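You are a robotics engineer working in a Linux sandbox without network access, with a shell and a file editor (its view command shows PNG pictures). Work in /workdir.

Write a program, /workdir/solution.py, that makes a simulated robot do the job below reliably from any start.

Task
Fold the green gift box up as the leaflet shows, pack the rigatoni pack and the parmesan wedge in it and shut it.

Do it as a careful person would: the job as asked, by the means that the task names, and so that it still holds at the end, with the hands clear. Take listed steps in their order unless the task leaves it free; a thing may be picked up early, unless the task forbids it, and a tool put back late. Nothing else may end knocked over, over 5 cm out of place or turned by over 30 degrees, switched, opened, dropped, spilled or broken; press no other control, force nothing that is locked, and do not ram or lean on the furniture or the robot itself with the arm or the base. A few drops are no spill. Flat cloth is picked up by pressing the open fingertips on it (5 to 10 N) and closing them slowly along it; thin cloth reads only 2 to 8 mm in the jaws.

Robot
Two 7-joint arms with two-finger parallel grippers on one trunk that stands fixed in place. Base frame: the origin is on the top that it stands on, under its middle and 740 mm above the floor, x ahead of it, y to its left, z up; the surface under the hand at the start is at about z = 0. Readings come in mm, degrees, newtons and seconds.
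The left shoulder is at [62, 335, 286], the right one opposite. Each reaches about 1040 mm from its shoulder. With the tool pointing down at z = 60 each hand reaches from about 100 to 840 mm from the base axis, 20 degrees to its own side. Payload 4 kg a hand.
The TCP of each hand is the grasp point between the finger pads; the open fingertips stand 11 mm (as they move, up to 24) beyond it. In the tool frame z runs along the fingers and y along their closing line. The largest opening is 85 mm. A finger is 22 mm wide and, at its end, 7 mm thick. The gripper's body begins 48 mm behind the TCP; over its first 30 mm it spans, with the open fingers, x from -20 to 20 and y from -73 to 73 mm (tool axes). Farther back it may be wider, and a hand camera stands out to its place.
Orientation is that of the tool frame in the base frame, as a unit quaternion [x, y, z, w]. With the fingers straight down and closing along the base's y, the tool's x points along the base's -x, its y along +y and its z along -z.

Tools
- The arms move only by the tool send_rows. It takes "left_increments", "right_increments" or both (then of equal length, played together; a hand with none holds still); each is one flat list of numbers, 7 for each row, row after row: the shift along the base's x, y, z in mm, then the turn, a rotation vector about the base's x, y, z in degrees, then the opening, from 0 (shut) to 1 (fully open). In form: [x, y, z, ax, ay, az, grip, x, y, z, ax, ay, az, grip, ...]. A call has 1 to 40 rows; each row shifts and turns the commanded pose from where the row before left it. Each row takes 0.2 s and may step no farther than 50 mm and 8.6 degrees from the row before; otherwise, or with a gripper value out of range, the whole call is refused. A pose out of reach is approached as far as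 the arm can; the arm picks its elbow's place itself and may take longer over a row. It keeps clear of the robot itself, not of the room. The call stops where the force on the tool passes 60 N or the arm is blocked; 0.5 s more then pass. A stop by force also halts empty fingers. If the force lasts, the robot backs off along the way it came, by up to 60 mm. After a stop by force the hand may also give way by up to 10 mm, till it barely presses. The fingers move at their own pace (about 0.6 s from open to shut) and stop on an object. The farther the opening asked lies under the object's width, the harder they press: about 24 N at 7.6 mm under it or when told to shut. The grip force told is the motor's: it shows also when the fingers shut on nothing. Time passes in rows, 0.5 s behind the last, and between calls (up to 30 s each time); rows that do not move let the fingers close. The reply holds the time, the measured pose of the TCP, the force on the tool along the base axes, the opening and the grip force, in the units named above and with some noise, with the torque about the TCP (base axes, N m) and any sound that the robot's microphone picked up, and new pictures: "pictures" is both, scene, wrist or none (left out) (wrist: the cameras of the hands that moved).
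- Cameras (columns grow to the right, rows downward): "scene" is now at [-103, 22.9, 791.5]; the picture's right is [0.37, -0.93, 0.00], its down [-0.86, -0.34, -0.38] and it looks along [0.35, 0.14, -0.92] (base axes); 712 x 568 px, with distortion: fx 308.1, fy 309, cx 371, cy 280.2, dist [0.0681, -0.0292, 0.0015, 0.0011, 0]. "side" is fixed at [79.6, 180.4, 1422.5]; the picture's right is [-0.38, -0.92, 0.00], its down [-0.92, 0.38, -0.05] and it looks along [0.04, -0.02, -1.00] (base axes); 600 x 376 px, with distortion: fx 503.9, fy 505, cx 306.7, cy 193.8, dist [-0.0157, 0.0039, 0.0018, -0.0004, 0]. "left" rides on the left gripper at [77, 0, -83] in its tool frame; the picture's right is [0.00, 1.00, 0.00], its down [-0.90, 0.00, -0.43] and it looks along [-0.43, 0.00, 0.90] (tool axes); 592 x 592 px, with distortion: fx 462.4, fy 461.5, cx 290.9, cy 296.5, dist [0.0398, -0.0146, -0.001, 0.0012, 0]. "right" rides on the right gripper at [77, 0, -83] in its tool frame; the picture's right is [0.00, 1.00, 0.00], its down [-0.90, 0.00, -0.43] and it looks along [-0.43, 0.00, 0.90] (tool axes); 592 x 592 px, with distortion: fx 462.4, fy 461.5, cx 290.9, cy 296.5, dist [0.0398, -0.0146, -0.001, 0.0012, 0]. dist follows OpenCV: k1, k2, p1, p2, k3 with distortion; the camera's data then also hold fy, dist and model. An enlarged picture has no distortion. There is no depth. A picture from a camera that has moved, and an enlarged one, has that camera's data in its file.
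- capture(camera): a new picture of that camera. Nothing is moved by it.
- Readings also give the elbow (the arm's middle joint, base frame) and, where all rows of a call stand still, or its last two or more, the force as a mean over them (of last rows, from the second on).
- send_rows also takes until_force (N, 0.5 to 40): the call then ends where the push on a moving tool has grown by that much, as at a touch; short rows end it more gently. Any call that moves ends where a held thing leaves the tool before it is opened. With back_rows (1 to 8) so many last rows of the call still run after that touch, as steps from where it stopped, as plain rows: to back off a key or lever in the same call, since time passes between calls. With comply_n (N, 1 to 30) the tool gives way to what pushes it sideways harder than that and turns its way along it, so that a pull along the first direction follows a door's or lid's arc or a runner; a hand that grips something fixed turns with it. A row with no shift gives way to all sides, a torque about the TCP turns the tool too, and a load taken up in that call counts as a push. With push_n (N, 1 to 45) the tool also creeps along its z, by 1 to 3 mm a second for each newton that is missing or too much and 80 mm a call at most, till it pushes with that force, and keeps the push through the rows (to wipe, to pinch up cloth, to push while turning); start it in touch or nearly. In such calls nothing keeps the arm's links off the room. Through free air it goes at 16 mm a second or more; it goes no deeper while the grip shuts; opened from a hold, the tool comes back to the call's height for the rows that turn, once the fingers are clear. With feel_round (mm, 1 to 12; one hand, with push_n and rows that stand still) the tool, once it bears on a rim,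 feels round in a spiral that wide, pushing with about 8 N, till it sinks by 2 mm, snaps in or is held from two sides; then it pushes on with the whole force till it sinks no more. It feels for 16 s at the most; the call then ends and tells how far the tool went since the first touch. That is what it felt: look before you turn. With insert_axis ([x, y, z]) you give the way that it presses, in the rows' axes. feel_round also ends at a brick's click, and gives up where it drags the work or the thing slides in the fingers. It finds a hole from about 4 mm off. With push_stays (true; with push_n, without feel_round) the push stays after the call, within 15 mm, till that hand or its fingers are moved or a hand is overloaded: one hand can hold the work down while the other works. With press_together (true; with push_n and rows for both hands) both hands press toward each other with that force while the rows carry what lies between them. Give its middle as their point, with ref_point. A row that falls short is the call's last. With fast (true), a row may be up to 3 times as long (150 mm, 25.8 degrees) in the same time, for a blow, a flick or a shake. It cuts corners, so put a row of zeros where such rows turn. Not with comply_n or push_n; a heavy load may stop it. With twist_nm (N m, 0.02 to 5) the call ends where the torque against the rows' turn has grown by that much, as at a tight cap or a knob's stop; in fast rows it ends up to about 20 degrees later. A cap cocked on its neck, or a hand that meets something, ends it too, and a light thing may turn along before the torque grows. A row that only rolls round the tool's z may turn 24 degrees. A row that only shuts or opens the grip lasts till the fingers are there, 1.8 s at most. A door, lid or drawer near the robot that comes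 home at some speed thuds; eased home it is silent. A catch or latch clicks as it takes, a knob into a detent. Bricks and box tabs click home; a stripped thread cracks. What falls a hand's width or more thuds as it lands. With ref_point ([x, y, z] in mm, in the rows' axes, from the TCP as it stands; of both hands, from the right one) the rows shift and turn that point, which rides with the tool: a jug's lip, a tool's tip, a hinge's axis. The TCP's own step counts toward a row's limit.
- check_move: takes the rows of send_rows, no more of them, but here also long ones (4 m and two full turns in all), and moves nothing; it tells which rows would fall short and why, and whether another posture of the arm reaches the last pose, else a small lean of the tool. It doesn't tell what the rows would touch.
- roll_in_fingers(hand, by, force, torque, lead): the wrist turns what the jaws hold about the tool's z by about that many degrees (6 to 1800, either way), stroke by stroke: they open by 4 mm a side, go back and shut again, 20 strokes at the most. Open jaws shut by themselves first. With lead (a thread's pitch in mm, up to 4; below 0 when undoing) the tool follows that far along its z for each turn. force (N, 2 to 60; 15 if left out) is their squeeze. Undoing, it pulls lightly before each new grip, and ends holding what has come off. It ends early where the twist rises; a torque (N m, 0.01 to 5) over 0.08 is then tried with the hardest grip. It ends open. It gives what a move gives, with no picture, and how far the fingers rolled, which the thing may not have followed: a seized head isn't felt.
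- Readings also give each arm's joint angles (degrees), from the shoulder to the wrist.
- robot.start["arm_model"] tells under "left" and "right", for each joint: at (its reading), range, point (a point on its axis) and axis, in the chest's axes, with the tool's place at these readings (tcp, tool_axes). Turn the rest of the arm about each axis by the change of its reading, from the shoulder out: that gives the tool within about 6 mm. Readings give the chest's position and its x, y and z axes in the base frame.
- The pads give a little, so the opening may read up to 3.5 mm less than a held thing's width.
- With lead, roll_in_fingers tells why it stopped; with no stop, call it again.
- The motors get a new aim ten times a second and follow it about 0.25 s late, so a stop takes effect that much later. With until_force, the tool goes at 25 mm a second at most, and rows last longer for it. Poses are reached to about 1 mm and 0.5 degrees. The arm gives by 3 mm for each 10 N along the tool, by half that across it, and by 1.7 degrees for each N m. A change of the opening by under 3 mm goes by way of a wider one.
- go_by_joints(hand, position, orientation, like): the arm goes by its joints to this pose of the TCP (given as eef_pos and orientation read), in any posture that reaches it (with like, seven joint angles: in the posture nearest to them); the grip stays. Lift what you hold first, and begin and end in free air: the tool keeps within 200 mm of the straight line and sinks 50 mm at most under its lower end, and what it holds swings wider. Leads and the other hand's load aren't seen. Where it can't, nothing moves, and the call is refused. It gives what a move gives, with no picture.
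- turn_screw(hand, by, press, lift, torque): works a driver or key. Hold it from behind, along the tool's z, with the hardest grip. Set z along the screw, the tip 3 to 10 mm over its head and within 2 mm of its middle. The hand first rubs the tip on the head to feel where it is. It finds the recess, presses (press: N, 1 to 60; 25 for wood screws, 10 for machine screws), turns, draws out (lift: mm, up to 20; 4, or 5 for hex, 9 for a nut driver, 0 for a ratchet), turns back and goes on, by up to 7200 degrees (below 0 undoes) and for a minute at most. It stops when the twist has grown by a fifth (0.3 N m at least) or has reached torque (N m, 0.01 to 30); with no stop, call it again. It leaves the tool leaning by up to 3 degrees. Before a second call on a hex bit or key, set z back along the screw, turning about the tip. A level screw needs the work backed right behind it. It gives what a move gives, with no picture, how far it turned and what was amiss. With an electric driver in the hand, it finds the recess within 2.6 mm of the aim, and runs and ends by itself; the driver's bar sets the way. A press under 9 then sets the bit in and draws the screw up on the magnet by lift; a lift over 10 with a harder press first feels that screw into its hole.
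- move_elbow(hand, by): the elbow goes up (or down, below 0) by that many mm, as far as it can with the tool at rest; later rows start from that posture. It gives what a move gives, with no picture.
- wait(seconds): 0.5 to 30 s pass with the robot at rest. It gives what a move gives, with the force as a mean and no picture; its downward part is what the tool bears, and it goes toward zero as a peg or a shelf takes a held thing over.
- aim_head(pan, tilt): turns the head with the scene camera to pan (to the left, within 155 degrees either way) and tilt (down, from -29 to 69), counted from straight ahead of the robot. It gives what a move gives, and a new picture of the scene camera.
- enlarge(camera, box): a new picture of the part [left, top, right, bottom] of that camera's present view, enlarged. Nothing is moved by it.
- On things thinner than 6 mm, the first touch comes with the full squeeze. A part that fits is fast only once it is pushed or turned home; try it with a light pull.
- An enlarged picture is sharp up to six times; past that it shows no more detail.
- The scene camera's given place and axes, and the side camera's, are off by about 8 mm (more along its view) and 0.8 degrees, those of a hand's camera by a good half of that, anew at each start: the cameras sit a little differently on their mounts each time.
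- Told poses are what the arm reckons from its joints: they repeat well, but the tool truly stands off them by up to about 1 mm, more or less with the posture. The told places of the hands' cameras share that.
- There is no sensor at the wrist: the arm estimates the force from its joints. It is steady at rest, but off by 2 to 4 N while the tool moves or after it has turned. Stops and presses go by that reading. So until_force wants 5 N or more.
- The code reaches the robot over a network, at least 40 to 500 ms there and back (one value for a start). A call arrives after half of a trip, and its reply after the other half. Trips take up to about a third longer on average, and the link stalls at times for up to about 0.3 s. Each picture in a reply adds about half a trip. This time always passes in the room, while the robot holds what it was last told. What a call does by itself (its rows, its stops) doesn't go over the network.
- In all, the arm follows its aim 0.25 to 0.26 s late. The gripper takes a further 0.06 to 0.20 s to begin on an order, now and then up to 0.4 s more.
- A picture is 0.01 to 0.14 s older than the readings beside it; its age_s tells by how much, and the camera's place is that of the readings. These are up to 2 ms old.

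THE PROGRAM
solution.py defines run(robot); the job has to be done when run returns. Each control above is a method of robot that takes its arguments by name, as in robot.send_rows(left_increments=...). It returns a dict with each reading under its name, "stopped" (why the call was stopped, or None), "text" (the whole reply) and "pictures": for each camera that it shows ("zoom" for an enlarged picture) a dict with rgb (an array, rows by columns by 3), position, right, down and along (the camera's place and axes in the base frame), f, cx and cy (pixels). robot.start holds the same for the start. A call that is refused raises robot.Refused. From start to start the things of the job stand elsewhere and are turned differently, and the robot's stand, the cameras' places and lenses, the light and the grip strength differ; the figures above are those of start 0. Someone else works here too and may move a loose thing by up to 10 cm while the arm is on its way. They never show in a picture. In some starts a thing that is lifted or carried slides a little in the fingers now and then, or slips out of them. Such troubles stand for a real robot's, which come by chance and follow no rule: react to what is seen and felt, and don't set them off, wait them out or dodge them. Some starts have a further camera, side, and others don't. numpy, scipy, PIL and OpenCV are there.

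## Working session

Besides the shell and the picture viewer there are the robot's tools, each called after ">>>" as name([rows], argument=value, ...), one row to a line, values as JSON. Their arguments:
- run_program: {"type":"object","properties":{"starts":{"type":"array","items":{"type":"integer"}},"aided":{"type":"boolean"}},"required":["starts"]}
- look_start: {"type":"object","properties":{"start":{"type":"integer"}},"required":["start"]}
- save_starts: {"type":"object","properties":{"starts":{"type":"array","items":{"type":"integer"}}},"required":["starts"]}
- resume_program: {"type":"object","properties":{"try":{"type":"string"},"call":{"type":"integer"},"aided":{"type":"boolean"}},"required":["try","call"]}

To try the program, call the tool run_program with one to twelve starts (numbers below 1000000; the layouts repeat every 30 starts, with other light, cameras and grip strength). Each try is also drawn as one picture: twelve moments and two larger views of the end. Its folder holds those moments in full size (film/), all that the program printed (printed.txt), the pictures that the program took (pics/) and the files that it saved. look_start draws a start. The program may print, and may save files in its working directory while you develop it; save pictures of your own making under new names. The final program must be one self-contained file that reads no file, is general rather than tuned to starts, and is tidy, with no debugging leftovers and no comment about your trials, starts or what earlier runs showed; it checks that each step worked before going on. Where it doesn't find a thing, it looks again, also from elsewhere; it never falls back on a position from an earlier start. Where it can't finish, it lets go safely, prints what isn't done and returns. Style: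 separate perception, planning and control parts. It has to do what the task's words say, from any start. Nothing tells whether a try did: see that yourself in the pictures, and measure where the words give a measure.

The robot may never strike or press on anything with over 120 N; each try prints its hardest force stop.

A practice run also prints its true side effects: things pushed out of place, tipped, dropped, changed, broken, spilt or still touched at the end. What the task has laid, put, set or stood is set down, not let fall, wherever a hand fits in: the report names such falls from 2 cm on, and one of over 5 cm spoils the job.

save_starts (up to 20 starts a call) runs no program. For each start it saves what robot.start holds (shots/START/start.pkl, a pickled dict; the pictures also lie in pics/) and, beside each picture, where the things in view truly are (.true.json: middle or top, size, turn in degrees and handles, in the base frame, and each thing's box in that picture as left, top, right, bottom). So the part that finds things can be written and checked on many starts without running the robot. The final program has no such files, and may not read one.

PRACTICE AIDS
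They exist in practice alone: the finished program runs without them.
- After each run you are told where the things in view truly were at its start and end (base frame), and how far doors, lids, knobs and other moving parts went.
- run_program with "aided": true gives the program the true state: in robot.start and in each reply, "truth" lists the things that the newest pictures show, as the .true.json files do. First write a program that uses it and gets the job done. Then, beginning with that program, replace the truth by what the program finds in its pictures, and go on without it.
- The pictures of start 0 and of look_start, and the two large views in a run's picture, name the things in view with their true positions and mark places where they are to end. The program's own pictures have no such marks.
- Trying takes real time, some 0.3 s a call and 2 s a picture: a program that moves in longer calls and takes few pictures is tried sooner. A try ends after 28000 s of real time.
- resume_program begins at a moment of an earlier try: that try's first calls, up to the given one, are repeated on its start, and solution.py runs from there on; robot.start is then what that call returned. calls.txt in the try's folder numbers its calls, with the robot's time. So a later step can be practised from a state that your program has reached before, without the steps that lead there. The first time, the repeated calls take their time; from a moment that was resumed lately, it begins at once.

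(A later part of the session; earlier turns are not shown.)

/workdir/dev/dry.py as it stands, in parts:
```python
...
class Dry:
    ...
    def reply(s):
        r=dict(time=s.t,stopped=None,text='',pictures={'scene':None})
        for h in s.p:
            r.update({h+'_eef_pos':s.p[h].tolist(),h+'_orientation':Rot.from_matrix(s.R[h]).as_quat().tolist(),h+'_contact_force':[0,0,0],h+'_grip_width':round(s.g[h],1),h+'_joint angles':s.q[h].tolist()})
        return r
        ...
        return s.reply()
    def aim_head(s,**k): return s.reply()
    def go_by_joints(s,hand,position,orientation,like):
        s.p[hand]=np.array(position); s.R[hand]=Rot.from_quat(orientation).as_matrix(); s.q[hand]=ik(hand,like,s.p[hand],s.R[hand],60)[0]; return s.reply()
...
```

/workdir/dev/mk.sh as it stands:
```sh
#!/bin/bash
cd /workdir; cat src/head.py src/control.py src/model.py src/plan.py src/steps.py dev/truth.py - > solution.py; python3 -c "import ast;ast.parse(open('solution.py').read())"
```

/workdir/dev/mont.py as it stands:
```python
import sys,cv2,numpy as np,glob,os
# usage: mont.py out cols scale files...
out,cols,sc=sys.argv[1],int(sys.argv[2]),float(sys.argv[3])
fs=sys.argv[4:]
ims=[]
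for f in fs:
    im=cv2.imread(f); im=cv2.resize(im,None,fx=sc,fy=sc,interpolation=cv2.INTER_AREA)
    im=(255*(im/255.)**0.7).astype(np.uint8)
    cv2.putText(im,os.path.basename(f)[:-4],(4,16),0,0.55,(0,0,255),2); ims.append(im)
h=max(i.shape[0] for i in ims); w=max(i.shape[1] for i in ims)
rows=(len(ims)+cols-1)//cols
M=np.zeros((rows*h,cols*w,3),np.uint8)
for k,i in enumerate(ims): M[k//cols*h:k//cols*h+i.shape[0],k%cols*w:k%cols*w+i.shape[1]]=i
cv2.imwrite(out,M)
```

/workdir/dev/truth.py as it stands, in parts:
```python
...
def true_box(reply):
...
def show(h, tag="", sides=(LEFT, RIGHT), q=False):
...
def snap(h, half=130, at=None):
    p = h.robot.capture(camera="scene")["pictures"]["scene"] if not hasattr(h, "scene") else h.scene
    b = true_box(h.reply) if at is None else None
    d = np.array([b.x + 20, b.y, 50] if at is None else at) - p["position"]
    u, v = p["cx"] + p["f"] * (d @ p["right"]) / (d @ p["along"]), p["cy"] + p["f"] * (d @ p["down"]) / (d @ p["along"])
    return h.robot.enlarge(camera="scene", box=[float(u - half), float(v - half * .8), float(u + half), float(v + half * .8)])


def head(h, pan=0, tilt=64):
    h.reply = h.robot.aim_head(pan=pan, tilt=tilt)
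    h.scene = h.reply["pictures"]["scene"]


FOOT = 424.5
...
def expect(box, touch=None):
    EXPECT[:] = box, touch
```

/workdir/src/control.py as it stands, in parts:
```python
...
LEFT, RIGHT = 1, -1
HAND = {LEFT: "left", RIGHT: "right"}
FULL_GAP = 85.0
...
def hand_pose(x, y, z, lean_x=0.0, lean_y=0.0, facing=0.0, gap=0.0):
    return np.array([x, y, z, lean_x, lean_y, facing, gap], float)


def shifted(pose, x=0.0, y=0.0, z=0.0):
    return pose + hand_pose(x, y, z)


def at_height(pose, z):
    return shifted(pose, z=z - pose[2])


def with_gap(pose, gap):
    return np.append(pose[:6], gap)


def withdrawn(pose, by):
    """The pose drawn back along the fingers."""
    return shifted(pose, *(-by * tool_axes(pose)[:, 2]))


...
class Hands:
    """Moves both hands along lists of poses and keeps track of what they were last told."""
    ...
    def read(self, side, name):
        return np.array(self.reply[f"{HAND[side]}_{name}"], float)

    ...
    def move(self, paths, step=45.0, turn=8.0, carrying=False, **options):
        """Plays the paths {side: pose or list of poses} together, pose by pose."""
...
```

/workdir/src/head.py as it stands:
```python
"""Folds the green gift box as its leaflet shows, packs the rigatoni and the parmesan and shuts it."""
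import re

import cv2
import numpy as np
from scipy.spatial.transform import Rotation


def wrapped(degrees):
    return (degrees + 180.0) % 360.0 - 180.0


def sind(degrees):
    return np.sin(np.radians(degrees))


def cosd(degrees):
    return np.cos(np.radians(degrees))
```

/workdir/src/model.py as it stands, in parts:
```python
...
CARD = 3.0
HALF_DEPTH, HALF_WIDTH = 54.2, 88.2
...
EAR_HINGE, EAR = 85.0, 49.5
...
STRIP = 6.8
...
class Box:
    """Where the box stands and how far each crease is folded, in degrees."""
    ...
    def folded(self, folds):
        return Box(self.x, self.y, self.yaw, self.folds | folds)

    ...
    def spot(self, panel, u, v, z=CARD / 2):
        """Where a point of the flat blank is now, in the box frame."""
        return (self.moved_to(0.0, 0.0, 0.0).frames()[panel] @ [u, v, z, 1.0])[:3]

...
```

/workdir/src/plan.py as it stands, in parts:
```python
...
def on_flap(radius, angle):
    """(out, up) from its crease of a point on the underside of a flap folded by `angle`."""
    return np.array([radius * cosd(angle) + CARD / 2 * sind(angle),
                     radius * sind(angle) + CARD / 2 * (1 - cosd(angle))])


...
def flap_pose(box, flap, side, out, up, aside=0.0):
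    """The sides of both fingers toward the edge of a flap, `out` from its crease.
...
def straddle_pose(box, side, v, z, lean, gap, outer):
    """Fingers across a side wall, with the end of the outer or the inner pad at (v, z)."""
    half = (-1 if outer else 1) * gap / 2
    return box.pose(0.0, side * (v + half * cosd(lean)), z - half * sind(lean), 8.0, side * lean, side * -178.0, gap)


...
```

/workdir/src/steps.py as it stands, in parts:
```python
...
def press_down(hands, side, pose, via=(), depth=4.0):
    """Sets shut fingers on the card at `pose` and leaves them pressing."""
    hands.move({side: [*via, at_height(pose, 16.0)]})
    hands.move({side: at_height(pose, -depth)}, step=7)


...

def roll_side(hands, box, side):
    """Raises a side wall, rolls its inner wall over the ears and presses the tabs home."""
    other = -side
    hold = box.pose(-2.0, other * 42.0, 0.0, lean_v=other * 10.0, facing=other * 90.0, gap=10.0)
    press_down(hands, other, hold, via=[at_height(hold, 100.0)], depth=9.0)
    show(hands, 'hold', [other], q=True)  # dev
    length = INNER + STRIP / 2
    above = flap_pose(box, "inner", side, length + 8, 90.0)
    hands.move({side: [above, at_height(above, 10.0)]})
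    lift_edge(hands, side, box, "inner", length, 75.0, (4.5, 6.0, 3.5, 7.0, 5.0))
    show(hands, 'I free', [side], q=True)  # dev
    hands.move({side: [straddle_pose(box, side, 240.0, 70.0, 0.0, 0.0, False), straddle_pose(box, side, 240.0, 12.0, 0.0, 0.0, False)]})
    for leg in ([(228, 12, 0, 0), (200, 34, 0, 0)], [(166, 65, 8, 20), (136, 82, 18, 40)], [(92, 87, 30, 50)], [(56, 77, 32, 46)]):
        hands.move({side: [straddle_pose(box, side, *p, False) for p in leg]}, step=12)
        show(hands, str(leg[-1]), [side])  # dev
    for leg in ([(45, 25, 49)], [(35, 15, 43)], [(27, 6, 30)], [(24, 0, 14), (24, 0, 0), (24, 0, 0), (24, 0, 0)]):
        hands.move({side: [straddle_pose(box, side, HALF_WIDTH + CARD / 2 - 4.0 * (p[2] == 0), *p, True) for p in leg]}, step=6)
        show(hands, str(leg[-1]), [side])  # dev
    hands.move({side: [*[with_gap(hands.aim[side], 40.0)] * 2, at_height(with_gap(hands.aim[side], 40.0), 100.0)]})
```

```bash
cd /workdir
python3 - <<'E'
s=open('src/steps.py').read()
a=s.index('def roll_side')
s=s[:a]+'''def stand_walls_upright(hands, box, side):
    """Pushes the front wall, and the back wall by its lid, a little past upright."""
    path = [flap_pose(box, "front", side, *on_flap(52.0, a), aside=1.0) for a in (50, 70, 85, 101, 80)]
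    hands.move({side: [at_height(path[0], 110.0), *path[:-1]]}, step=15)
    show(hands, 'F', [side], q=True)  # dev
    hands.move({side: [path[-1], at_height(path[-1], 110.0)]}, step=15)
    behind = [box.pose(u, side * 40.0, z, facing=side * -180.0) for u, z in
              ((60, 240), (185, 240), (185, 150), (150, 175), (110, 195), (80, 203), (55, 205), (30, 203))]
    hands.move({side: behind[:3]})
    for pose in behind[3:]:
        hands.move({side: pose}, step=12)
        show(hands, 'B', [side])  # dev
    hands.move({side: [behind[-3], at_height(behind[-3], 250.0)]}, step=15)


'''+s[a:]
open('src/steps.py','w').write(s)
E
dev/mk.sh <<'E'
def run(robot):
    h = Hands(robot)
    head(h)
    S = RIGHT
    folds = {'back': 74, 'lid': -21, 'tuck': 4, 'front': 80, 'left back ear': -19, 'right back ear': 95, 'left front ear': -13, 'right front ear': 95}
    expect(Box(min(300, FOOT - 105), 60, 0, folds), None)
    box = true_box(h.reply)
    h.go_by_joints(LEFT, hand_pose(280, 200, 215, facing=-180)); h.go_by_joints(RIGHT, hand_pose(280, -200, 215, facing=180))
    hold = box.pose(0.0, -S * HALF_WIDTH, 0.0, facing=S * 180.0, gap=FULL_GAP)
    press_down(h, -S, hold, via=[at_height(hold, 100.0)], depth=9.0)
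    stand_walls_upright(h, box, S)
    h.move({-S: at_height(hold, 100.0), S: hand_pose(280, -200, 250, facing=180)})
    h.move({-S: hand_pose(280, 200, 215, facing=-180)}); show(h, 'upright')
    h.go_by_joints(LEFT, hand_pose(280, 200, 215, facing=90)); h.go_by_joints(RIGHT, hand_pose(280, -200, 215, facing=90))
    expect(box, ['floor', 'right outer', 'right inner', 'right strip'])
    roll_side(h, box, S); show(h, 'side done', q=True)
    h.move({S: hand_pose(280, -250, 215, facing=170)}); show(h, 'free'); snap(h)
E
python3 dev/dry.py
```

```text
  [B] hands 21 leaf 6 
  [B] hands 24 
  [upright]  r:J4 117 J6 74 J7 150
  [hold] l>F 4 
  [(27, 6, 30)] r>rEf 8 
  [(24, 0, 0)] r>rEf -2 r>rEb -2 
  [free]  r:J4 125 J6 60 J7 153
time 55
```

>>> resume_program(try="033_start4", call=98, aided=true)

```text
start 4: the program ran to its end; ended at 350 s after 38 calls; force stops 0; side effects: gift box is still touched; picture: runs/037_start4/film.png
truly, at the start (base frame, mm): green gift box middle [136.0, -31.0, 2.0], turned -90.0 degrees; rigatoni pack middle [317.0, 268.0, 10.0], turned -164.0 degrees; green gift box inside top [140.0, -31.0, 3.0], turned -90.0 degrees; parmesan wedge middle [370.0, -218.0, 9.0], turned 100.0 degrees; leaflet middle [521.0, 35.0, 133.0], turned -88.0 degrees; green gift box left lid wing middle [306.0, 70.0, 2.0], turned to 0.0 degrees (shut 90.0, open 0.0); green gift box tuck flap middle [386.0, -30.0, 2.0], turned to -0.0 degrees (shut 90.0, open 0.0); green gift box left back ear middle [220.0, 78.0, 2.0], turned to 0.0 degrees (shut 90.0, open 0.0); green gift box right lid wing middle [306.0, -131.0, 2.0], turned to 0.0 degrees (shut 90.0, open 0.0); green gift box lid middle [306.0, -30.0, 2.0], turned to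 -0.0 degrees (shut 90.0, open 0.0); green gift box back wall middle [222.0, -31.0, 2.0], turned to -0.0 degrees (shut 90.0, open 0.0); green gift box left inner wall middle [136.0, 158.0, 2.0], turned to 0.0 degrees (shut 90.0, open 0.0); green gift box left wall top middle [136.0, 124.0, 2.0], turned to 0.0 degrees (shut 90.0, open 0.0); green gift box right back ear middle [221.0, -139.0, 2.0], turned to 0.0 degrees (shut 90.0, open 0.0); green gift box left outer wall middle [136.0, 89.0, 2.0], turned to -0.0 degrees (shut 90.0, open 0.0)
truly, at the end (base frame, mm): green gift box middle [317.0, 59.0, 2.0], turned -91.0 degrees; rigatoni pack middle [347.0, 345.0, 10.0], turned -180.0 degrees; green gift box inside top [321.0, 59.0, 3.0], turned -91.0 degrees; parmesan wedge middle [345.0, -346.0, 9.0], turned 180.0 degrees; green gift box front wall middle [262.0, 60.0, 33.0], turned to 87.7 degrees (shut 90.0, open 0.0); green gift box left outer wall middle [319.0, 179.0, 2.0], turned to 0.2 degrees (shut 90.0, open 0.0); green gift box back wall middle [381.0, 58.0, 32.0], turned to 71.9 degrees (shut 90.0, open 0.0); green gift box left front ear middle [258.0, 169.0, 31.0], turned to -13.1 degrees (shut 90.0, open 0.0); green gift box left back ear middle [389.0, 166.0, 28.0], turned to -17.4 degrees (shut 90.0, open 0.0); green gift box left wall top middle [320.0, 214.0, 2.0], turned to 0.6 degrees (shut 90.0, open 0.0); green gift box right front ear middle [284.0, -24.0, 33.0], turned to 92.7 degrees (shut 90.0, open 0.0); green gift box right back ear middle [356.0, -27.0, 38.0], turned to 87.1 degrees (shut 90.0, open 0.0); green gift box lid middle [427.0, 58.0, 99.0], turned to -25.9 degrees (shut 90.0, open 0.0); green gift box left lid wing middle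 [429.0, 158.0, 99.0], turned to 0.4 degrees (shut 90.0, open 0.0); green gift box left inner wall middle [320.0, 249.0, 2.0], turned to -0.0 degrees (shut 90.0, open 0.0); green gift box right outer wall middle [315.0, -49.0, 26.0], turned to 50.4 degrees (shut 90.0, open 0.0)
truly, parts that move: green gift box left lid wing turns from 90 (shut) to 0 (open) degrees: 0 at the start, 0 to 0.5 on the way, 0.4 at the end; green gift box tuck flap turns from 90 (shut) to 0 (open) degrees: -0 at the start, -0 to 4.2 on the way, 2.6 at the end; green gift box left back ear turns from 90 (shut) to 0 (open) degrees: 0 at the start, -17.8 to 0 on the way, -17.4 at the end; green gift box right lid wing turns from 90 (shut) to 0 (open) degrees: 0 at the start, -0.1 to 0 on the way, -0.1 at the end; green gift box lid turns from 90 (shut) to 0 (open) degrees: -0 at the start, -35.6 to -0 on the way, -25.9 at the end; green gift box back wall turns from 90 (shut) to 0 (open) degrees: -0 at the start, -0 to 71.9 on the way, 71.9 at the end; green gift box left inner wall turns from 90 (shut) to 0 (open) degrees: 0 at the start, 0 to 0 on the way, -0 at the end; green gift box left wall top turns from 90 (shut) to 0 (open) degrees: 0 at the start, 0 to 0.7 on the way, 0.6 at the end
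13 lEb-18 rEf99 rEb99
B t=287 |r e=[0.3 0.5 0.3] F=[ 0  1 -2] w=0.0 | 316.9,59.9,-0.8,t0 F88 B72 L-26 T3 lEf-13 lEb-18 rEf99 rEb99
B t=288 |r e=[1.1 0.6 0.7] F=[ 0  1 -2] w=0.0 | 316.9,59.9,-0.8,t0 F88 B72 L-26 T3 lEf-13 lEb-18 rEf99 rEb99
B t=290 |r e=[1.1 0.6 0.2] F=[3 1 0] w=0.0 | 316.9,59.9,-0.8,t0 F88 B72 L-26 T3 lEf-13 lEb-18 rEf99 rEb99
upright t=295 |l e=[-0.6 -0.1  0.4] F=[-1 -1 -2] w=0.0 |r e=[0.4 1.2 0.6] F=[ 1  0 -1] w=0.0 | 316.9,59.9,-0.8,t0 F88 B72 L-26 T3 lEf-13 lEb-18 rEf99 rEb99
hold t=318 |l e=[ 0.5  0.1 13.6] F=[-5  2 35] w=10.3 q=[  24   34  -12  132   -9    8 -114] | 317.0,59.8,-0.7,t0 F88 B72 L-26 T3 lEf-13 lEb-18 rEf99 rEb99
inner table 0.4 felt 64.8 held True t=325 |r e=[-0.5 -3.6  0.2] F=[ 0 -7 -2] w=9.9 | 317.0,59.7,-0.7,t0 F88 B72 L-26 T3 lEf-13 lEb-18 rEf99 rEb99 rS16 rI16
I free t=329 |r e=[-0.3 -0.3  0.3] F=[ 0  4 -3] w=9.9 q=[ 23  22 -10 133   6  25  51] | 317.0,59.7,-0.7,t0 F88 B72 L-26 T3 lEf-13 lEb-18 rEf99 rEb99 rS5 rI23
(200, 34, 0, 0) t=334 |r e=[-0.6 -0.3  0.8] F=[1 0 1] w=0.0 | 317.0,59.7,-0.7,t0 F88 B72 L-26 T3 lEf-13 lEb-18 rEf99 rEb99 rS15 rI47
(136, 82, 18, 40) t=336 |r e=[-0.9  0.4  0.9] F=[ 0 -2  1] w=39.5 | 317.0,59.8,-0.8,t0 F88 B72 L-26 T3 lEf-13 lEb-18 rEf99 rEb99 rO41 rS18 rI50
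(92, 87, 30, 50) t=338 |r e=[-0.6  0.1  1.5] F=[-1 -1  2] w=50.2 | 316.9,59.8,-0.8,t0 F88 B72 L-26 T3 lEf-13 lEb-18 rEf99 rEb99 rO67 rS18 rI56
(56, 77, 32, 46) t=339 |r e=[-0.7 -0.3  0.8] F=[ 0 -2  2] w=46.4 | 317.0,59.8,-0.7,t0 F88 B72 L-26 T3 lEf-13 lEb-18 rEf99 rEb99 rO91 rS20 rI62
(45, 25, 49) t=341 |r e=[0.1 0.6 0.5] F=[1 0 0] w=49.8 | 317.0,59.6,-0.7,t0 F88 B72 L-26 T3 lEf-13 lEb-18 rEf99 rEb99 rO91 rS22 rI77
(35, 15, 43) t=342 |r e=[-0.6 -0.4  2.2] F=[1 0 4] w=42.6 | 317.3,59.6,-0.9,t0 F88 B72 L-26 T3 lEf-13 lEb-18 rEf100 rEb98 rO91 rS18 rI106
(27, 6, 30) t=344 |r e=[-0.3  0.6  4.7] F=[-1 -2  9] w=31.9 | 317.3,59.7,-0.9,t0 F88 B72 L-26 T3 lEf-13 lEb-17 rEf96 rEb91 rO90 rS26 rI119
(24, 0, 0) t=346 |r e=[0.1 8.2 7.2] F=[ 0 10 12] w=26.2 | 317.3,59.6,-0.9,t0 F88 B72 L-26 T3 lEf-13 lEb-17 rEf93 rEb89 rO90 rS35 rI118
side done t=348 |l e=[ 0.9 -0.2 13.5] F=[-4  0 34] w=10.3 q=[  24   34  -12  132   -9    8 -113] |r e=[-0.3 -0.1 -0.3] F=[ 1  1 -1] w=39.9 q=[ 24  33 -30 106  12  50 117] | 317.2,59.5,-1.0,t0 F88 B72 L-26 T3 lEf-13 lEb-17 rEf93 rEb87 rO50 rS15 rI67
free t=349 |l e=[ 0.9 -0.2 13.5] F=[-4  1 34] w=10.3 |r e=[-0.7  0.2 -0.1] F=[ 1  0 -1] w=0.0 | 317.2,59.4,-1.0,t0 F88 B72 L-26 T3 lEf-13 lEb-17 rEf93 rEb87 rO50 rS15 rI67
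```

```bash
cd /workdir; python3 - <<'E'
s=open('src/steps.py').read()
a=s.index('def stand_walls_upright'); b=s.index('def roll_side')
s=s[:a]+'''def stand_wall_upright(hands, box, side, wall):
    """Pinches a wall's folded ear and draws the wall a little past upright."""
    name = "back" if wall > 0 else "front"
    ear = f"{HAND[side]} {name} ear"

    def pinch(angle, gap):
        u, v, z = box.folded({name: angle, ear: 90.0}).spot(ear, wall * (HALF_DEPTH + 32.0), side * (EAR_HINGE + 34.0))
        return box.pose(u, v, z, facing=side * -180.0, gap=gap)

    start = pinch(box.folds[name], 40.0)
    hands.move({side: [at_height(start, 100.0), start, *[with_gap(start, 0.0)] * 4]})
    show(hands, 'ear pinched', [side], q=True)  # dev
    hands.move({side: [pinch(a, 0.0) for a in np.linspace(box.folds[name], 97.0, 5)]}, step=8)
    show(hands, 'pulled', [side])  # dev
    hands.move({side: [*[pinch(97.0, 40.0)] * 3, at_height(pinch(97.0, 40.0), 100.0)]})


'''+s[b:]
s=s.replace("""    hands.move({side: [*[with_gap(hands.aim[side], 40.0)] * 2""","""    snap(hands, 50); hands.robot.capture(camera=HAND[side])  # dev
    hands.move({side: [*[with_gap(hands.aim[side], 40.0)] * 2""")
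open('src/steps.py','w').write(s)
s=open('dev/dry.py').read()
s=s.replace("    def aim_head(","    def capture(s,**k): return s.reply()\n    def aim_head(")
open('dev/dry.py','w').write(s)
E
dev/mk.sh <<'E'
def run(robot):
    h = Hands(robot)
    head(h)
    S = RIGHT
    folds = {'back': 74, 'lid': -21, 'tuck': 4, 'front': 80, 'left back ear': -19, 'right back ear': 95, 'left front ear': -13, 'right front ear': 95}
    expect(Box(min(300, FOOT - 105), 60, 0, folds), None)
    box = true_box(h.reply).folded({'back': 72})
    h.go_by_joints(LEFT, hand_pose(280, 200, 215, facing=-180)); h.go_by_joints(RIGHT, hand_pose(280, -200, 215, facing=180))
    hold = box.pose(0.0, -S * HALF_WIDTH, 0.0, facing=S * 180.0, gap=FULL_GAP)
    press_down(h, -S, hold, via=[at_height(hold, 100.0)], depth=9.0)
    stand_wall_upright(h, box, S, -1)
    stand_wall_upright(h, box, S, 1)
    h.move({-S: at_height(hold, 100.0), S: hand_pose(280, -200, 215, facing=180)})
    h.move({-S: hand_pose(280, 200, 215, facing=-180)}); show(h, 'upright'); snap(h, 70)
    h.go_by_joints(LEFT, hand_pose(280, 200, 215, facing=90)); h.go_by_joints(RIGHT, hand_pose(280, -200, 215, facing=90))
    expect(box, ['floor', 'right outer', 'right inner', 'right strip'])
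    roll_side(h, box, S); show(h, 'side done', q=True)
    h.move({S: hand_pose(280, -250, 215, facing=170)}); show(h, 'free'); snap(h, 70)
E
python3 dev/dry.py
```

```text
  [hold] l>F 4 
  [(27, 6, 30)] r>rEf 8 
  [(24, 0, 0)] r>rEf -2 r>rEb -1 
  [free]  r:J4 125 J6 60 J7 153
time 47
```

>>> resume_program(try="033_start4", call=98, aided=true)

```text
start 4: the program ran to its end; ended at 345 s after 39 calls; force stops 0; side effects: gift box is still touched; picture: runs/038_start4/film.png
truly, at the start (base frame, mm): green gift box middle [136.0, -31.0, 2.0], turned -90.0 degrees; rigatoni pack middle [317.0, 268.0, 10.0], turned -164.0 degrees; green gift box inside top [140.0, -31.0, 3.0], turned -90.0 degrees; parmesan wedge middle [370.0, -218.0, 9.0], turned 100.0 degrees; leaflet middle [521.0, 35.0, 133.0], turned -88.0 degrees; green gift box left lid wing middle [306.0, 70.0, 2.0], turned to 0.0 degrees (shut 90.0, open 0.0); green gift box tuck flap middle [386.0, -30.0, 2.0], turned to -0.0 degrees (shut 90.0, open 0.0); green gift box left back ear middle [220.0, 78.0, 2.0], turned to 0.0 degrees (shut 90.0, open 0.0); green gift box right lid wing middle [306.0, -131.0, 2.0], turned to 0.0 degrees (shut 90.0, open 0.0); green gift box lid middle [306.0, -30.0, 2.0], turned to -0.0 degrees (shut 90.0, open 0.0); green gift box back wall middle [222.0, -31.0, 2.0], turned to -0.0 degrees (shut 90.0, open 0.0); green gift box left inner wall middle [136.0, 158.0, 2.0], turned to 0.0 degrees (shut 90.0, open 0.0); green gift box left wall top middle [136.0, 124.0, 2.0], turned to 0.0 degrees (shut 90.0, open 0.0); green gift box right back ear middle [221.0, -139.0, 2.0], turned to 0.0 degrees (shut 90.0, open 0.0); green gift box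 left outer wall middle [136.0, 89.0, 2.0], turned to -0.0 degrees (shut 90.0, open 0.0)
truly, at the end (base frame, mm): green gift box middle [315.0, 60.0, 2.0], turned -92.0 degrees; rigatoni pack middle [347.0, 345.0, 10.0], turned -180.0 degrees; green gift box inside top [319.0, 60.0, 3.0], turned -92.0 degrees; parmesan wedge middle [345.0, -346.0, 9.0], turned 180.0 degrees; green gift box front wall middle [260.0, 62.0, 33.0], turned to 87.3 degrees (shut 90.0, open 0.0); green gift box back wall middle [374.0, 58.0, 33.0], turned to 79.8 degrees (shut 90.0, open 0.0); green gift box left outer wall middle [318.0, 180.0, 2.0], turned to 0.1 degrees (shut 90.0, open 0.0); green gift box left front ear middle [257.0, 170.0, 31.0], turned to -13.1 degrees (shut 90.0, open 0.0); green gift box left back ear middle [384.0, 166.0, 30.0], turned to -17.6 degrees (shut 90.0, open 0.0); green gift box left wall top middle [319.0, 215.0, 2.0], turned to 0.6 degrees (shut 90.0, open 0.0); green gift box lid middle [410.0, 57.0, 107.0], turned to -24.2 degrees (shut 90.0, open 0.0); green gift box right front ear middle [281.0, -24.0, 33.0], turned to 90.0 degrees (shut 90.0, open 0.0); green gift box left lid wing middle [412.0, 157.0, 107.0], turned to 0.4 degrees (shut 90.0, open 0.0); green gift box right back ear middle [348.0, -27.0, 35.0], turned to 87.4 degrees (shut 90.0, open 0.0); green gift box left inner wall middle [320.0, 249.0, 2.0], turned to -0.0 degrees (shut 90.0, open 0.0); green gift box right outer wall middle [312.0, -48.0, 26.0], turned to 50.7 degrees (shut 90.0, open 0.0)
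truly, parts that move: green gift box left lid wing turns from 90 (shut) to 0 (open) degrees: 0 at the start, 0 to 0.5 on the way, 0.4 at the end; green gift box tuck flap turns from 90 (shut) to 0 (open) degrees: -0 at the start, -0 to 4.2 on the way, 4.2 at the end; green gift box left back ear turns from 90 (shut) to 0 (open) degrees: 0 at the start, -17.8 to 0 on the way, -17.6 at the end; green gift box right lid wing turns from 90 (shut) to 0 (open) degrees: 0 at the start, -0.1 to 0 on the way, -0.1 at the end; green gift box lid turns from 90 (shut) to 0 (open) degrees: -0 at the start, -24.2 to -0 on the way, -24.2 at the end; green gift box back wall turns from 90 (shut) to 0 (open) degrees: -0 at the start, -0 to 79.8 on the way, 79.8 at the end; green gift box left inner wall turns from 90 (shut) to 0 (open) degrees: 0 at the start, 0 to 0 on the way, -0 at the end; green gift box left wall top turns from 90 (shut) to 0 (open) degrees: 0 at the start, 0 to 0.7 on the way, 0.6 at the end
 -1  8] w=2.7 | 314.9,60.1,-1.5,t0 F86 B72 L-24 lEf-13 lEb-18 rEf90 rEb99
ear pinched t=282 |r e=[-0.6 -0.  -1. ] F=[ 0  2 -2] w=2.7 q=[ 47  34   1 111  -2  35 134] | 314.9,60.1,-1.5,t0 F87 B72 L-24 lEf-13 lEb-18 rEf90 rEb90
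pulled t=283 |r e=[8.9 0.2 8.4] F=[ 9 -4  8] w=3.0 | 314.9,60.1,-1.5,t0 F87 B79 L-24 lEf-13 lEb-18 rEf90 rEb90
upright t=289 |l e=[-0.3  0.5  0.6] F=[-2  0  0] w=0.0 |r e=[ 1.2  1.6 -0.6] F=[ 0  1 -2] w=0.0 | 314.9,60.1,-1.5,t0 F87 B79 L-24 T4 lEf-13 lEb-18 rEf90 rEb90
hold t=313 |l e=[ 0.5  0.  13.3] F=[-4  1 35] w=10.3 q=[  25   34  -12  132  -11    9 -112] | 314.7,60.1,-1.6,t0 F87 B80 L-24 T4 lEf-13 lEb-18 rEf90 rEb91
inner table 0.3 felt 64.5 held True t=321 |r e=[-0.5 -3.1  0.7] F=[-1 -5 -3] w=9.9 | 314.8,60.1,-1.6,t0 F87 B80 L-24 T4 lEf-13 lEb-18 rEf90 rEb91 rS17 rI16
I free t=325 |r e=[ 0.2 -0.3  0.3] F=[-1  2 -4] w=9.9 q=[ 30  21   0 133  -2  25  60] | 314.8,60.1,-1.6,t0 F87 B80 L-24 T4 lEf-13 lEb-18 rEf90 rEb91 rS4 rI25
(200, 34, 0, 0) t=330 |r e=[-1.3 -0.8  0.5] F=[ 0 -1  1] w=0.0 | 314.8,60.1,-1.6,t0 F87 B80 L-24 T4 lEf-13 lEb-18 rEf90 rEb91 rS13 rI49
(136, 82, 18, 40) t=332 |r e=[-0.8 -0.7  0.4] F=[ 0 -2  1] w=39.5 | 314.8,60.1,-1.6,t0 F87 B80 L-24 T4 lEf-13 lEb-18 rEf90 rEb91 rO40 rS16 rI54
(92, 87, 30, 50) t=333 |r e=[-1.  -0.7  1.4] F=[-1 -1  2] w=49.8 | 314.9,60.1,-1.6,t0 F87 B80 L-24 T4 lEf-13 lEb-18 rEf90 rEb91 rO66 rS17 rI59
(56, 77, 32, 46) t=335 |r e=[-0.4 -0.1  0.4] F=[ 1 -1  2] w=46.4 | 314.7,60.1,-1.6,t0 F87 B80 L-24 T4 lEf-13 lEb-18 rEf90 rEb91 rO90 rS17 rI66
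(45, 25, 49) t=336 |r e=[-0.7 -0.3  0.9] F=[ 0 -1  1] w=50.2 | 314.7,60.2,-1.6,t0 F87 B80 L-24 T4 lEf-13 lEb-18 rEf91 rEb91 rO90 rS17 rI82
(35, 15, 43) t=338 |r e=[ 0.5 -0.7  0.5] F=[-1  0  2] w=43.3 | 314.7,60.2,-1.6,t0 F87 B80 L-24 T4 lEf-13 lEb-18 rEf91 rEb91 rO89 rS15 rI110
(27, 6, 30) t=340 |r e=[ 0.4 -0.6  2.3] F=[1 0 5] w=29.3 | 314.7,60.1,-1.6,t0 F87 B80 L-24 T4 lEf-13 lEb-18 rEf91 rEb90 rO90 rS18 rI131
(24, 0, 0) t=341 |r e=[-0.   0.6  2.4] F=[2 0 5] w=9.1 | 314.7,60.1,-1.6,t0 F87 B80 L-24 T4 lEf-13 lEb-18 rEf90 rEb90 rO90 rS56 rI123
side done t=343 |l e=[ 0.9 -0.2 13.3] F=[-4  1 34] w=10.3 q=[  25   34  -12  132  -11    9 -112] |r e=[-0.8  0.   0.4] F=[-1  0 -1] w=39.9 q=[ 32  31 -18 106   4  50 125] | 314.8,60.0,-1.7,t0 F87 B80 L-24 T4 lEf-13 lEb-18 rEf90 rEb87 rO51 rS26 rI70
free t=345 |l e=[ 1.  -0.2 13.3] F=[-4  1 34] w=10.3 |r e=[-0.8 -0.5 -0.1] F=[ 1  1 -1] w=0.0 | 314.7,60.0,-1.7,t0 F87 B80 L-24 T4 lEf-13 lEb-18 rEf90 rEb87 rO51 rS26 rI70
```

```bash
cd /workdir; tail -12 runs/038_start4/calls.txt; ls runs/038_start4/pics; python3 dev/mont.py /tmp/m.png 2 1 $(ls runs/038_start4/pics/*.png | tail -4)
```

```text
126 331.7 s send_rows
127 333.3 s send_rows
128 334.7 s send_rows
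129 336.4 s send_rows
130 338.2 s send_rows
131 339.6 s send_rows
132 341.4 s send_rows
133 341.5 s enlarge
134 341.6 s capture
135 343.1 s send_rows
136 345.0 s send_rows
137 345.1 s enlarge
132_scene.json
132_scene.png
146_zoom.json
146_zoom.png
170_zoom.json
170_zoom.png
171_right.json
171_right.png
174_zoom.json
174_zoom.png
```

View /tmp/m.png

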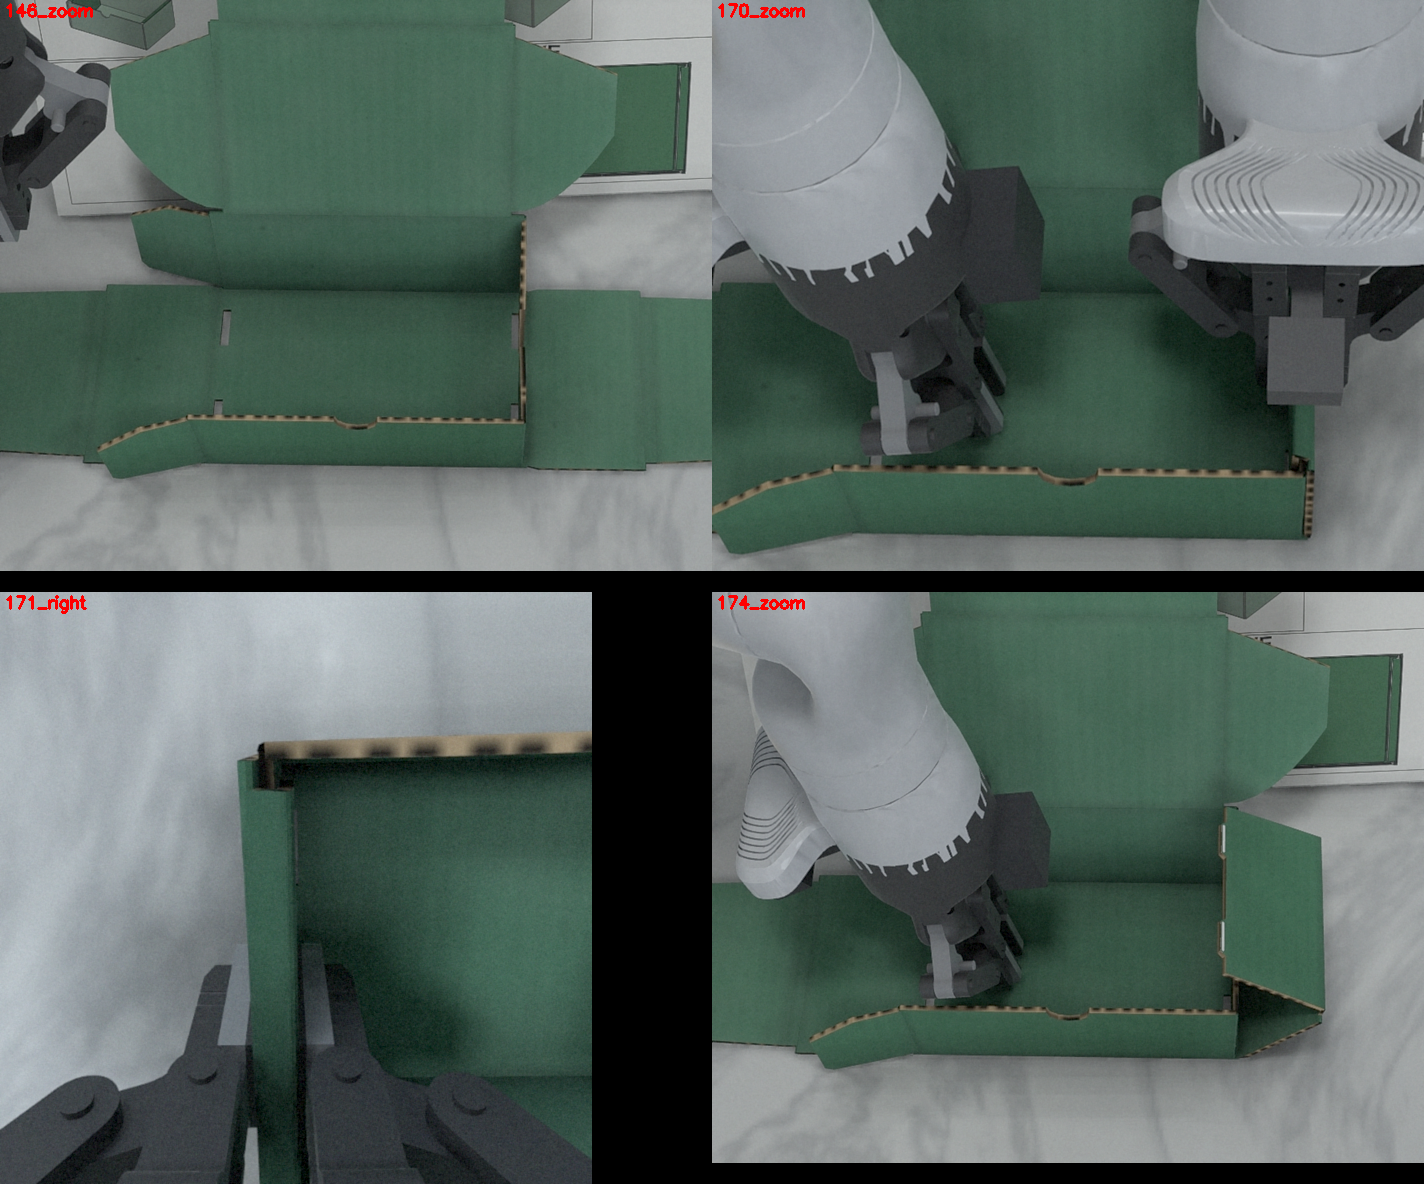

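```bash
cd /workdir
dev/mk.sh <<'E'
def run(robot):
    h = Hands(robot)
    S = RIGHT
    box = Box(314.7, 60.1, -1.6)
    h.aim[LEFT] = shifted(h.aim[LEFT], z=-13)
    show(h, 'start', q=True)
    def P(u, z, lean, gap): return box.pose(u, S * 85.0, z, lean, 0, S * -178.0, gap)
    head(h)
    for p in (P(0, 24, 8, 12), P(0, 12, 0, 12), P(20, 22, -20, 12), P(20, 22, -35, 12), P(20, 17, -35, 11), P(20, 14, -35, 11), P(20, 11, -35, 11), P(20, 8, -35, 11), P(20, 5, -35, 11), P(20, 2, -35, 11)):
        h.move({S: p}, step=8); show(h, str(p[[2, 3, 6]]), [S])
    snap(h, 60)
    h.move({S: [P(20, 20, -35, 11), *[P(20, 20, -35, 40)] * 3]}); show(h, 'open', [S])
E

```

```text
(no output)
```

>>> resume_program(try="038_start4", call=132, aided=true)

```text
start 4: the program ran to its end; ended at 357 s after 13 calls; force stops 0; side effects: gift box is still touched; gift box right roll is still touched; gift box right inner is still touched; picture: runs/039_start4/film.png
truly, at the start (base frame, mm): green gift box middle [136.0, -31.0, 2.0], turned -90.0 degrees; rigatoni pack middle [317.0, 268.0, 10.0], turned -164.0 degrees; green gift box inside top [140.0, -31.0, 3.0], turned -90.0 degrees; parmesan wedge middle [370.0, -218.0, 9.0], turned 100.0 degrees; leaflet middle [521.0, 35.0, 133.0], turned -88.0 degrees; green gift box left lid wing middle [306.0, 70.0, 2.0], turned to 0.0 degrees (shut 90.0, open 0.0); green gift box tuck flap middle [386.0, -30.0, 2.0], turned to -0.0 degrees (shut 90.0, open 0.0); green gift box left back ear middle [220.0, 78.0, 2.0], turned to 0.0 degrees (shut 90.0, open 0.0); green gift box right lid wing middle [306.0, -131.0, 2.0], turned to 0.0 degrees (shut 90.0, open 0.0); green gift box lid middle [306.0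, -30.0, 2.0], turned to -0.0 degrees (shut 90.0, open 0.0); green gift box back wall middle [222.0, -31.0, 2.0], turned to -0.0 degrees (shut 90.0, open 0.0); green gift box left inner wall middle [136.0, 158.0, 2.0], turned to 0.0 degrees (shut 90.0, open 0.0); green gift box left wall top middle [136.0, 124.0, 2.0], turned to 0.0 degrees (shut 90.0, open 0.0); green gift box right back ear middle [221.0, -139.0, 2.0], turned to 0.0 degrees (shut 90.0, open 0.0); green gift box left outer wall middle [136.0, 89.0, 2.0], turned to -0.0 degrees (shut 90.0, open 0.0)
truly, at the end (base frame, mm): green gift box middle [315.0, 60.0, 2.0], turned -91.0 degrees; rigatoni pack middle [347.0, 345.0, 10.0], turned -180.0 degrees; green gift box inside top [319.0, 60.0, 3.0], turned -91.0 degrees; parmesan wedge middle [345.0, -346.0, 9.0], turned 180.0 degrees; green gift box right outer wall middle [313.0, -28.0, 33.0], turned to 90.4 degrees (shut 90.0, open 0.0); green gift box right inner wall middle [314.0, -14.0, 38.0], turned to 106.3 degrees (shut 90.0, open 0.0); green gift box right back ear middle [348.0, -26.0, 35.0], turned to 90.0 degrees (shut 90.0, open 0.0); green gift box right wall top middle [313.0, -25.0, 66.0], turned to 56.8 degrees (shut 90.0, open 0.0); green gift box right front ear middle [282.0, -24.0, 33.0], turned to 90.0 degrees (shut 90.0, open 0.0); green gift box front wall middle [260.0, 61.0, 33.0], turned to 87.4 degrees (shut 90.0, open 0.0); green gift box back wall middle [374.0, 58.0, 33.0], turned to 81.4 degrees (shut 90.0, open 0.0); green gift box left outer wall middle [319.0, 180.0, 2.0], turned to 0.1 degrees (shut 90.0, open 0.0); green gift box left front ear middle [257.0, 169.0, 31.0], turned to -13.1 degrees (shut 90.0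, open 0.0); green gift box left back ear middle [384.0, 166.0, 30.0], turned to -17.6 degrees (shut 90.0, open 0.0); green gift box left wall top middle [319.0, 215.0, 2.0], turned to 0.6 degrees (shut 90.0, open 0.0); green gift box right lid wing middle [405.0, -43.0, 108.0], turned to -0.1 degrees (shut 90.0, open 0.0)
truly, parts that move: green gift box left lid wing turns from 90 (shut) to 0 (open) degrees: 0 at the start, 0 to 0.5 on the way, 0.4 at the end; green gift box tuck flap turns from 90 (shut) to 0 (open) degrees: -0 at the start, -0 to 4.2 on the way, 4.2 at the end; green gift box left back ear turns from 90 (shut) to 0 (open) degrees: 0 at the start, -17.8 to 0 on the way, -17.6 at the end; green gift box right lid wing turns from 90 (shut) to 0 (open) degrees: 0 at the start, -0.1 to 0 on the way, -0.1 at the end; green gift box lid turns from 90 (shut) to 0 (open) degrees: -0 at the start, -24.2 to -0 on the way, -24.2 at the end; green gift box back wall turns from 90 (shut) to 0 (open) degrees: -0 at the start, -0 to 81.4 on the way, 81.4 at the end; green gift box left inner wall turns from 90 (shut) to 0 (open) degrees: 0 at the start, 0 to 0 on the way, -0 at the end; green gift box left wall top turns from 90 (shut) to 0 (open) degrees: 0 at the start, 0 to 0.7 on the way, 0.6 at the end
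start t=341 |l e=[ 0.  0. 13.] F=[-4  1 34] w=10.3 q=[  25   34  -12  132  -11    9 -112] |r e=[0. 0. 0.] F=[2 0 5] w=9.1 q=[ 34  39 -17 109   7  39 124] | 314.7,60.1,-1.6,t0 F87 B80 lEf-13 lEb-18 rEf90 rEb90 rO90 rS56 rI123
[24.  8. 12.] t=344 |r e=[-0.3  1.  -1.7] F=[-1  3  2] w=12.9 | 314.7,59.9,-1.7,t0 F87 B80 lEf-13 lEb-18 rEf90 rEb90 rO90 rS55 rI121
[12.  0. 12.] t=345 |r e=[ 0.2  0.6 -1.3] F=[3 4 0] w=12.9 | 314.7,59.9,-1.7,t0 F87 B80 lEf-13 lEb-18 rEf90 rEb90 rO90 rS55 rI122
[ 22. -20.  12.] t=346 |r e=[-2.1  0.8 -3.1] F=[-2  5 -1] w=12.9 | 315.2,59.8,-1.5,t0 F87 B80 lEf-13 lEb-18 rEf90 rEb90 rO90 rS54 rI122
[ 22. -35.  12.] t=350 |r e=[-0.3  0.2 -2.4] F=[ 0  4 -3] w=12.5 | 315.2,59.7,-1.5,t0 F87 B80 lEf-13 lEb-18 rEf90 rEb90 rO90 rS55 rI121
[ 17. -35.  11.] t=352 |r e=[-0.3 -0.  -0.3] F=[-1  4  3] w=11.8 | 315.2,59.7,-1.5,t0 F87 B80 lEf-13 lEb-18 rEf90 rEb90 rO90 rS57 rI121
[ 14. -35.  11.] t=352 |r e=[-0.2 -0.1  2.5] F=[-2  3 10] w=11.8 | 315.2,59.7,-1.5,t0 F87 B80 lEf-13 lEb-18 rEf90 rEb90 rO90 rS58 rI120
[ 11. -35.  11.] t=353 |r e=[-0.2 -0.1  4.9] F=[-3  2 18] w=11.8 | 315.2,59.7,-1.5,t0 F87 B80 lEf-13 lEb-18 rEf90 rEb90 rO90 rS59 rI119
[  8. -35.  11.] t=354 |r e=[-0.4 -0.1  7.3] F=[-3  0 22] w=11.0 | 315.2,59.7,-1.5,t0 F87 B81 lEf-13 lEb-18 rEf90 rEb90 rO90 rS63 rI116
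[  5. -35.  11.] t=355 |r e=[-0.5  0.   9.8] F=[-4 -1 28] w=11.8 | 315.2,59.7,-1.5,t0 F87 B81 lEf-13 lEb-18 rEf90 rEb90 rO90 rS64 rI114
[  2. -35.  11.] t=356 |r e=[-0.6  0.2 12.1] F=[-4 -2 36] w=11.8 | 315.2,59.6,-1.5,t0 F87 B81 lEf-13 lEb-18 rEf90 rEb90 rO90 rS68 rI111
open t=357 |r e=[-1.3 -1.  -1.7] F=[-4  0  2] w=40.3 | 315.2,59.7,-1.5,t0 F87 B81 lEf-13 lEb-18 rEf90 rEb90 rO90 rS57 rI106
```

```bash
cd /workdir
python3 - <<'E'
s=open('src/steps.py').read()
s=s.replace("return box.pose(u, v, z, facing=side * -180.0, gap=gap)","return box.pose(u, v, z, lean_u=wall * (82.0 - angle), facing=side * -180.0, gap=gap)")
a=s.index("    for leg in ([(45, 25, 49)]")
s=s[:a]+'''    for leg in ([(45, 25, 49)], [(35, 15, 43)], [(27, 6, 30)]):
        hands.move({side: [straddle_pose(box, side, HALF_WIDTH + CARD / 2, *p, True) for p in leg]}, step=6)
        show(hands, str(leg[-1]), [side])  # dev

    def astride(u, z, lean, gap):
        return box.pose(u, side * (HALF_WIDTH - STRIP / 2), z, lean_u=lean, facing=side * -178.0, gap=gap)

    hands.move({side: [astride(0.0, 24.0, 8.0, 14.0), astride(0.0, 24.0, 8.0, 10.0), astride(20.0, 22.0, -35.0, 10.0)]}, step=10)
    for z in (17, 13, 9, 5, 1, -3):
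        hands.move({side: astride(20.0, z, -35.0, 9.0)}, step=4)
        show(hands, f'press {z}', [side])  # dev
    hands.move({side: [astride(20.0, 24.0, -35.0, 9.0), *[astride(20.0, 26.0, -35.0, 30.0)] * 2, withdrawn(astride(20.0, 26.0, -35.0, 30.0), 90.0)]}, step=15)


'''
open('src/steps.py','w').write(s)
E
dev/mk.sh <<'E'
def run(robot):
    h = Hands(robot)
    head(h)
    S = RIGHT
    folds = {'back': 74, 'lid': -21, 'tuck': 4, 'front': 80, 'left back ear': -19, 'right back ear': 95, 'left front ear': -13, 'right front ear': 95}
    expect(Box(min(300, FOOT - 105), 60, 0, folds), None)
    box = true_box(h.reply).folded({'back': 72})
    h.go_by_joints(LEFT, hand_pose(280, 200, 215, facing=-180)); h.go_by_joints(RIGHT, hand_pose(280, -200, 215, facing=180))
    hold = box.pose(0.0, -S * HALF_WIDTH, 0.0, facing=S * 180.0, gap=FULL_GAP)
    press_down(h, -S, hold, via=[at_height(hold, 100.0)], depth=9.0)
    stand_wall_upright(h, box, S, -1)
    stand_wall_upright(h, box, S, 1)
    h.move({-S: at_height(hold, 100.0), S: hand_pose(280, -200, 215, facing=180)})
    h.move({-S: hand_pose(280, 200, 215, facing=-180)}); show(h, 'upright')
    h.go_by_joints(LEFT, hand_pose(280, 200, 215, facing=90)); h.go_by_joints(RIGHT, hand_pose(280, -200, 215, facing=90))
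    expect(box, ['floor', 'right outer', 'right inner', 'right strip'])
    roll_side(h, box, S); show(h, 'side done', q=True)
    h.move({S: hand_pose(280, -250, 215, facing=170)}); show(h, 'free'); snap(h, 70)
E
python3 dev/dry.py
```

```text
  [hold] l>F 4 
  [(27, 6, 30)] r>rEf 8 
  [press 17] post -46 r>rEf 0 r>rEb -1 
  [press 13] post -48 r>rEf 3 r>rEb -1 
  [press 9] post -50 r>rEf -1 r>rEb -1 
  [press 5] post -52 r>rEf -4 r>rEb -1 
  [press 1] post -54 r>rEf -8 r>rEb -1 
  [press -3] post -56 r>F 5 r>rEf -12 r>rEb 0 
  [side done] post -49 r>rEf 1 r>rEb -1 
time 54
```

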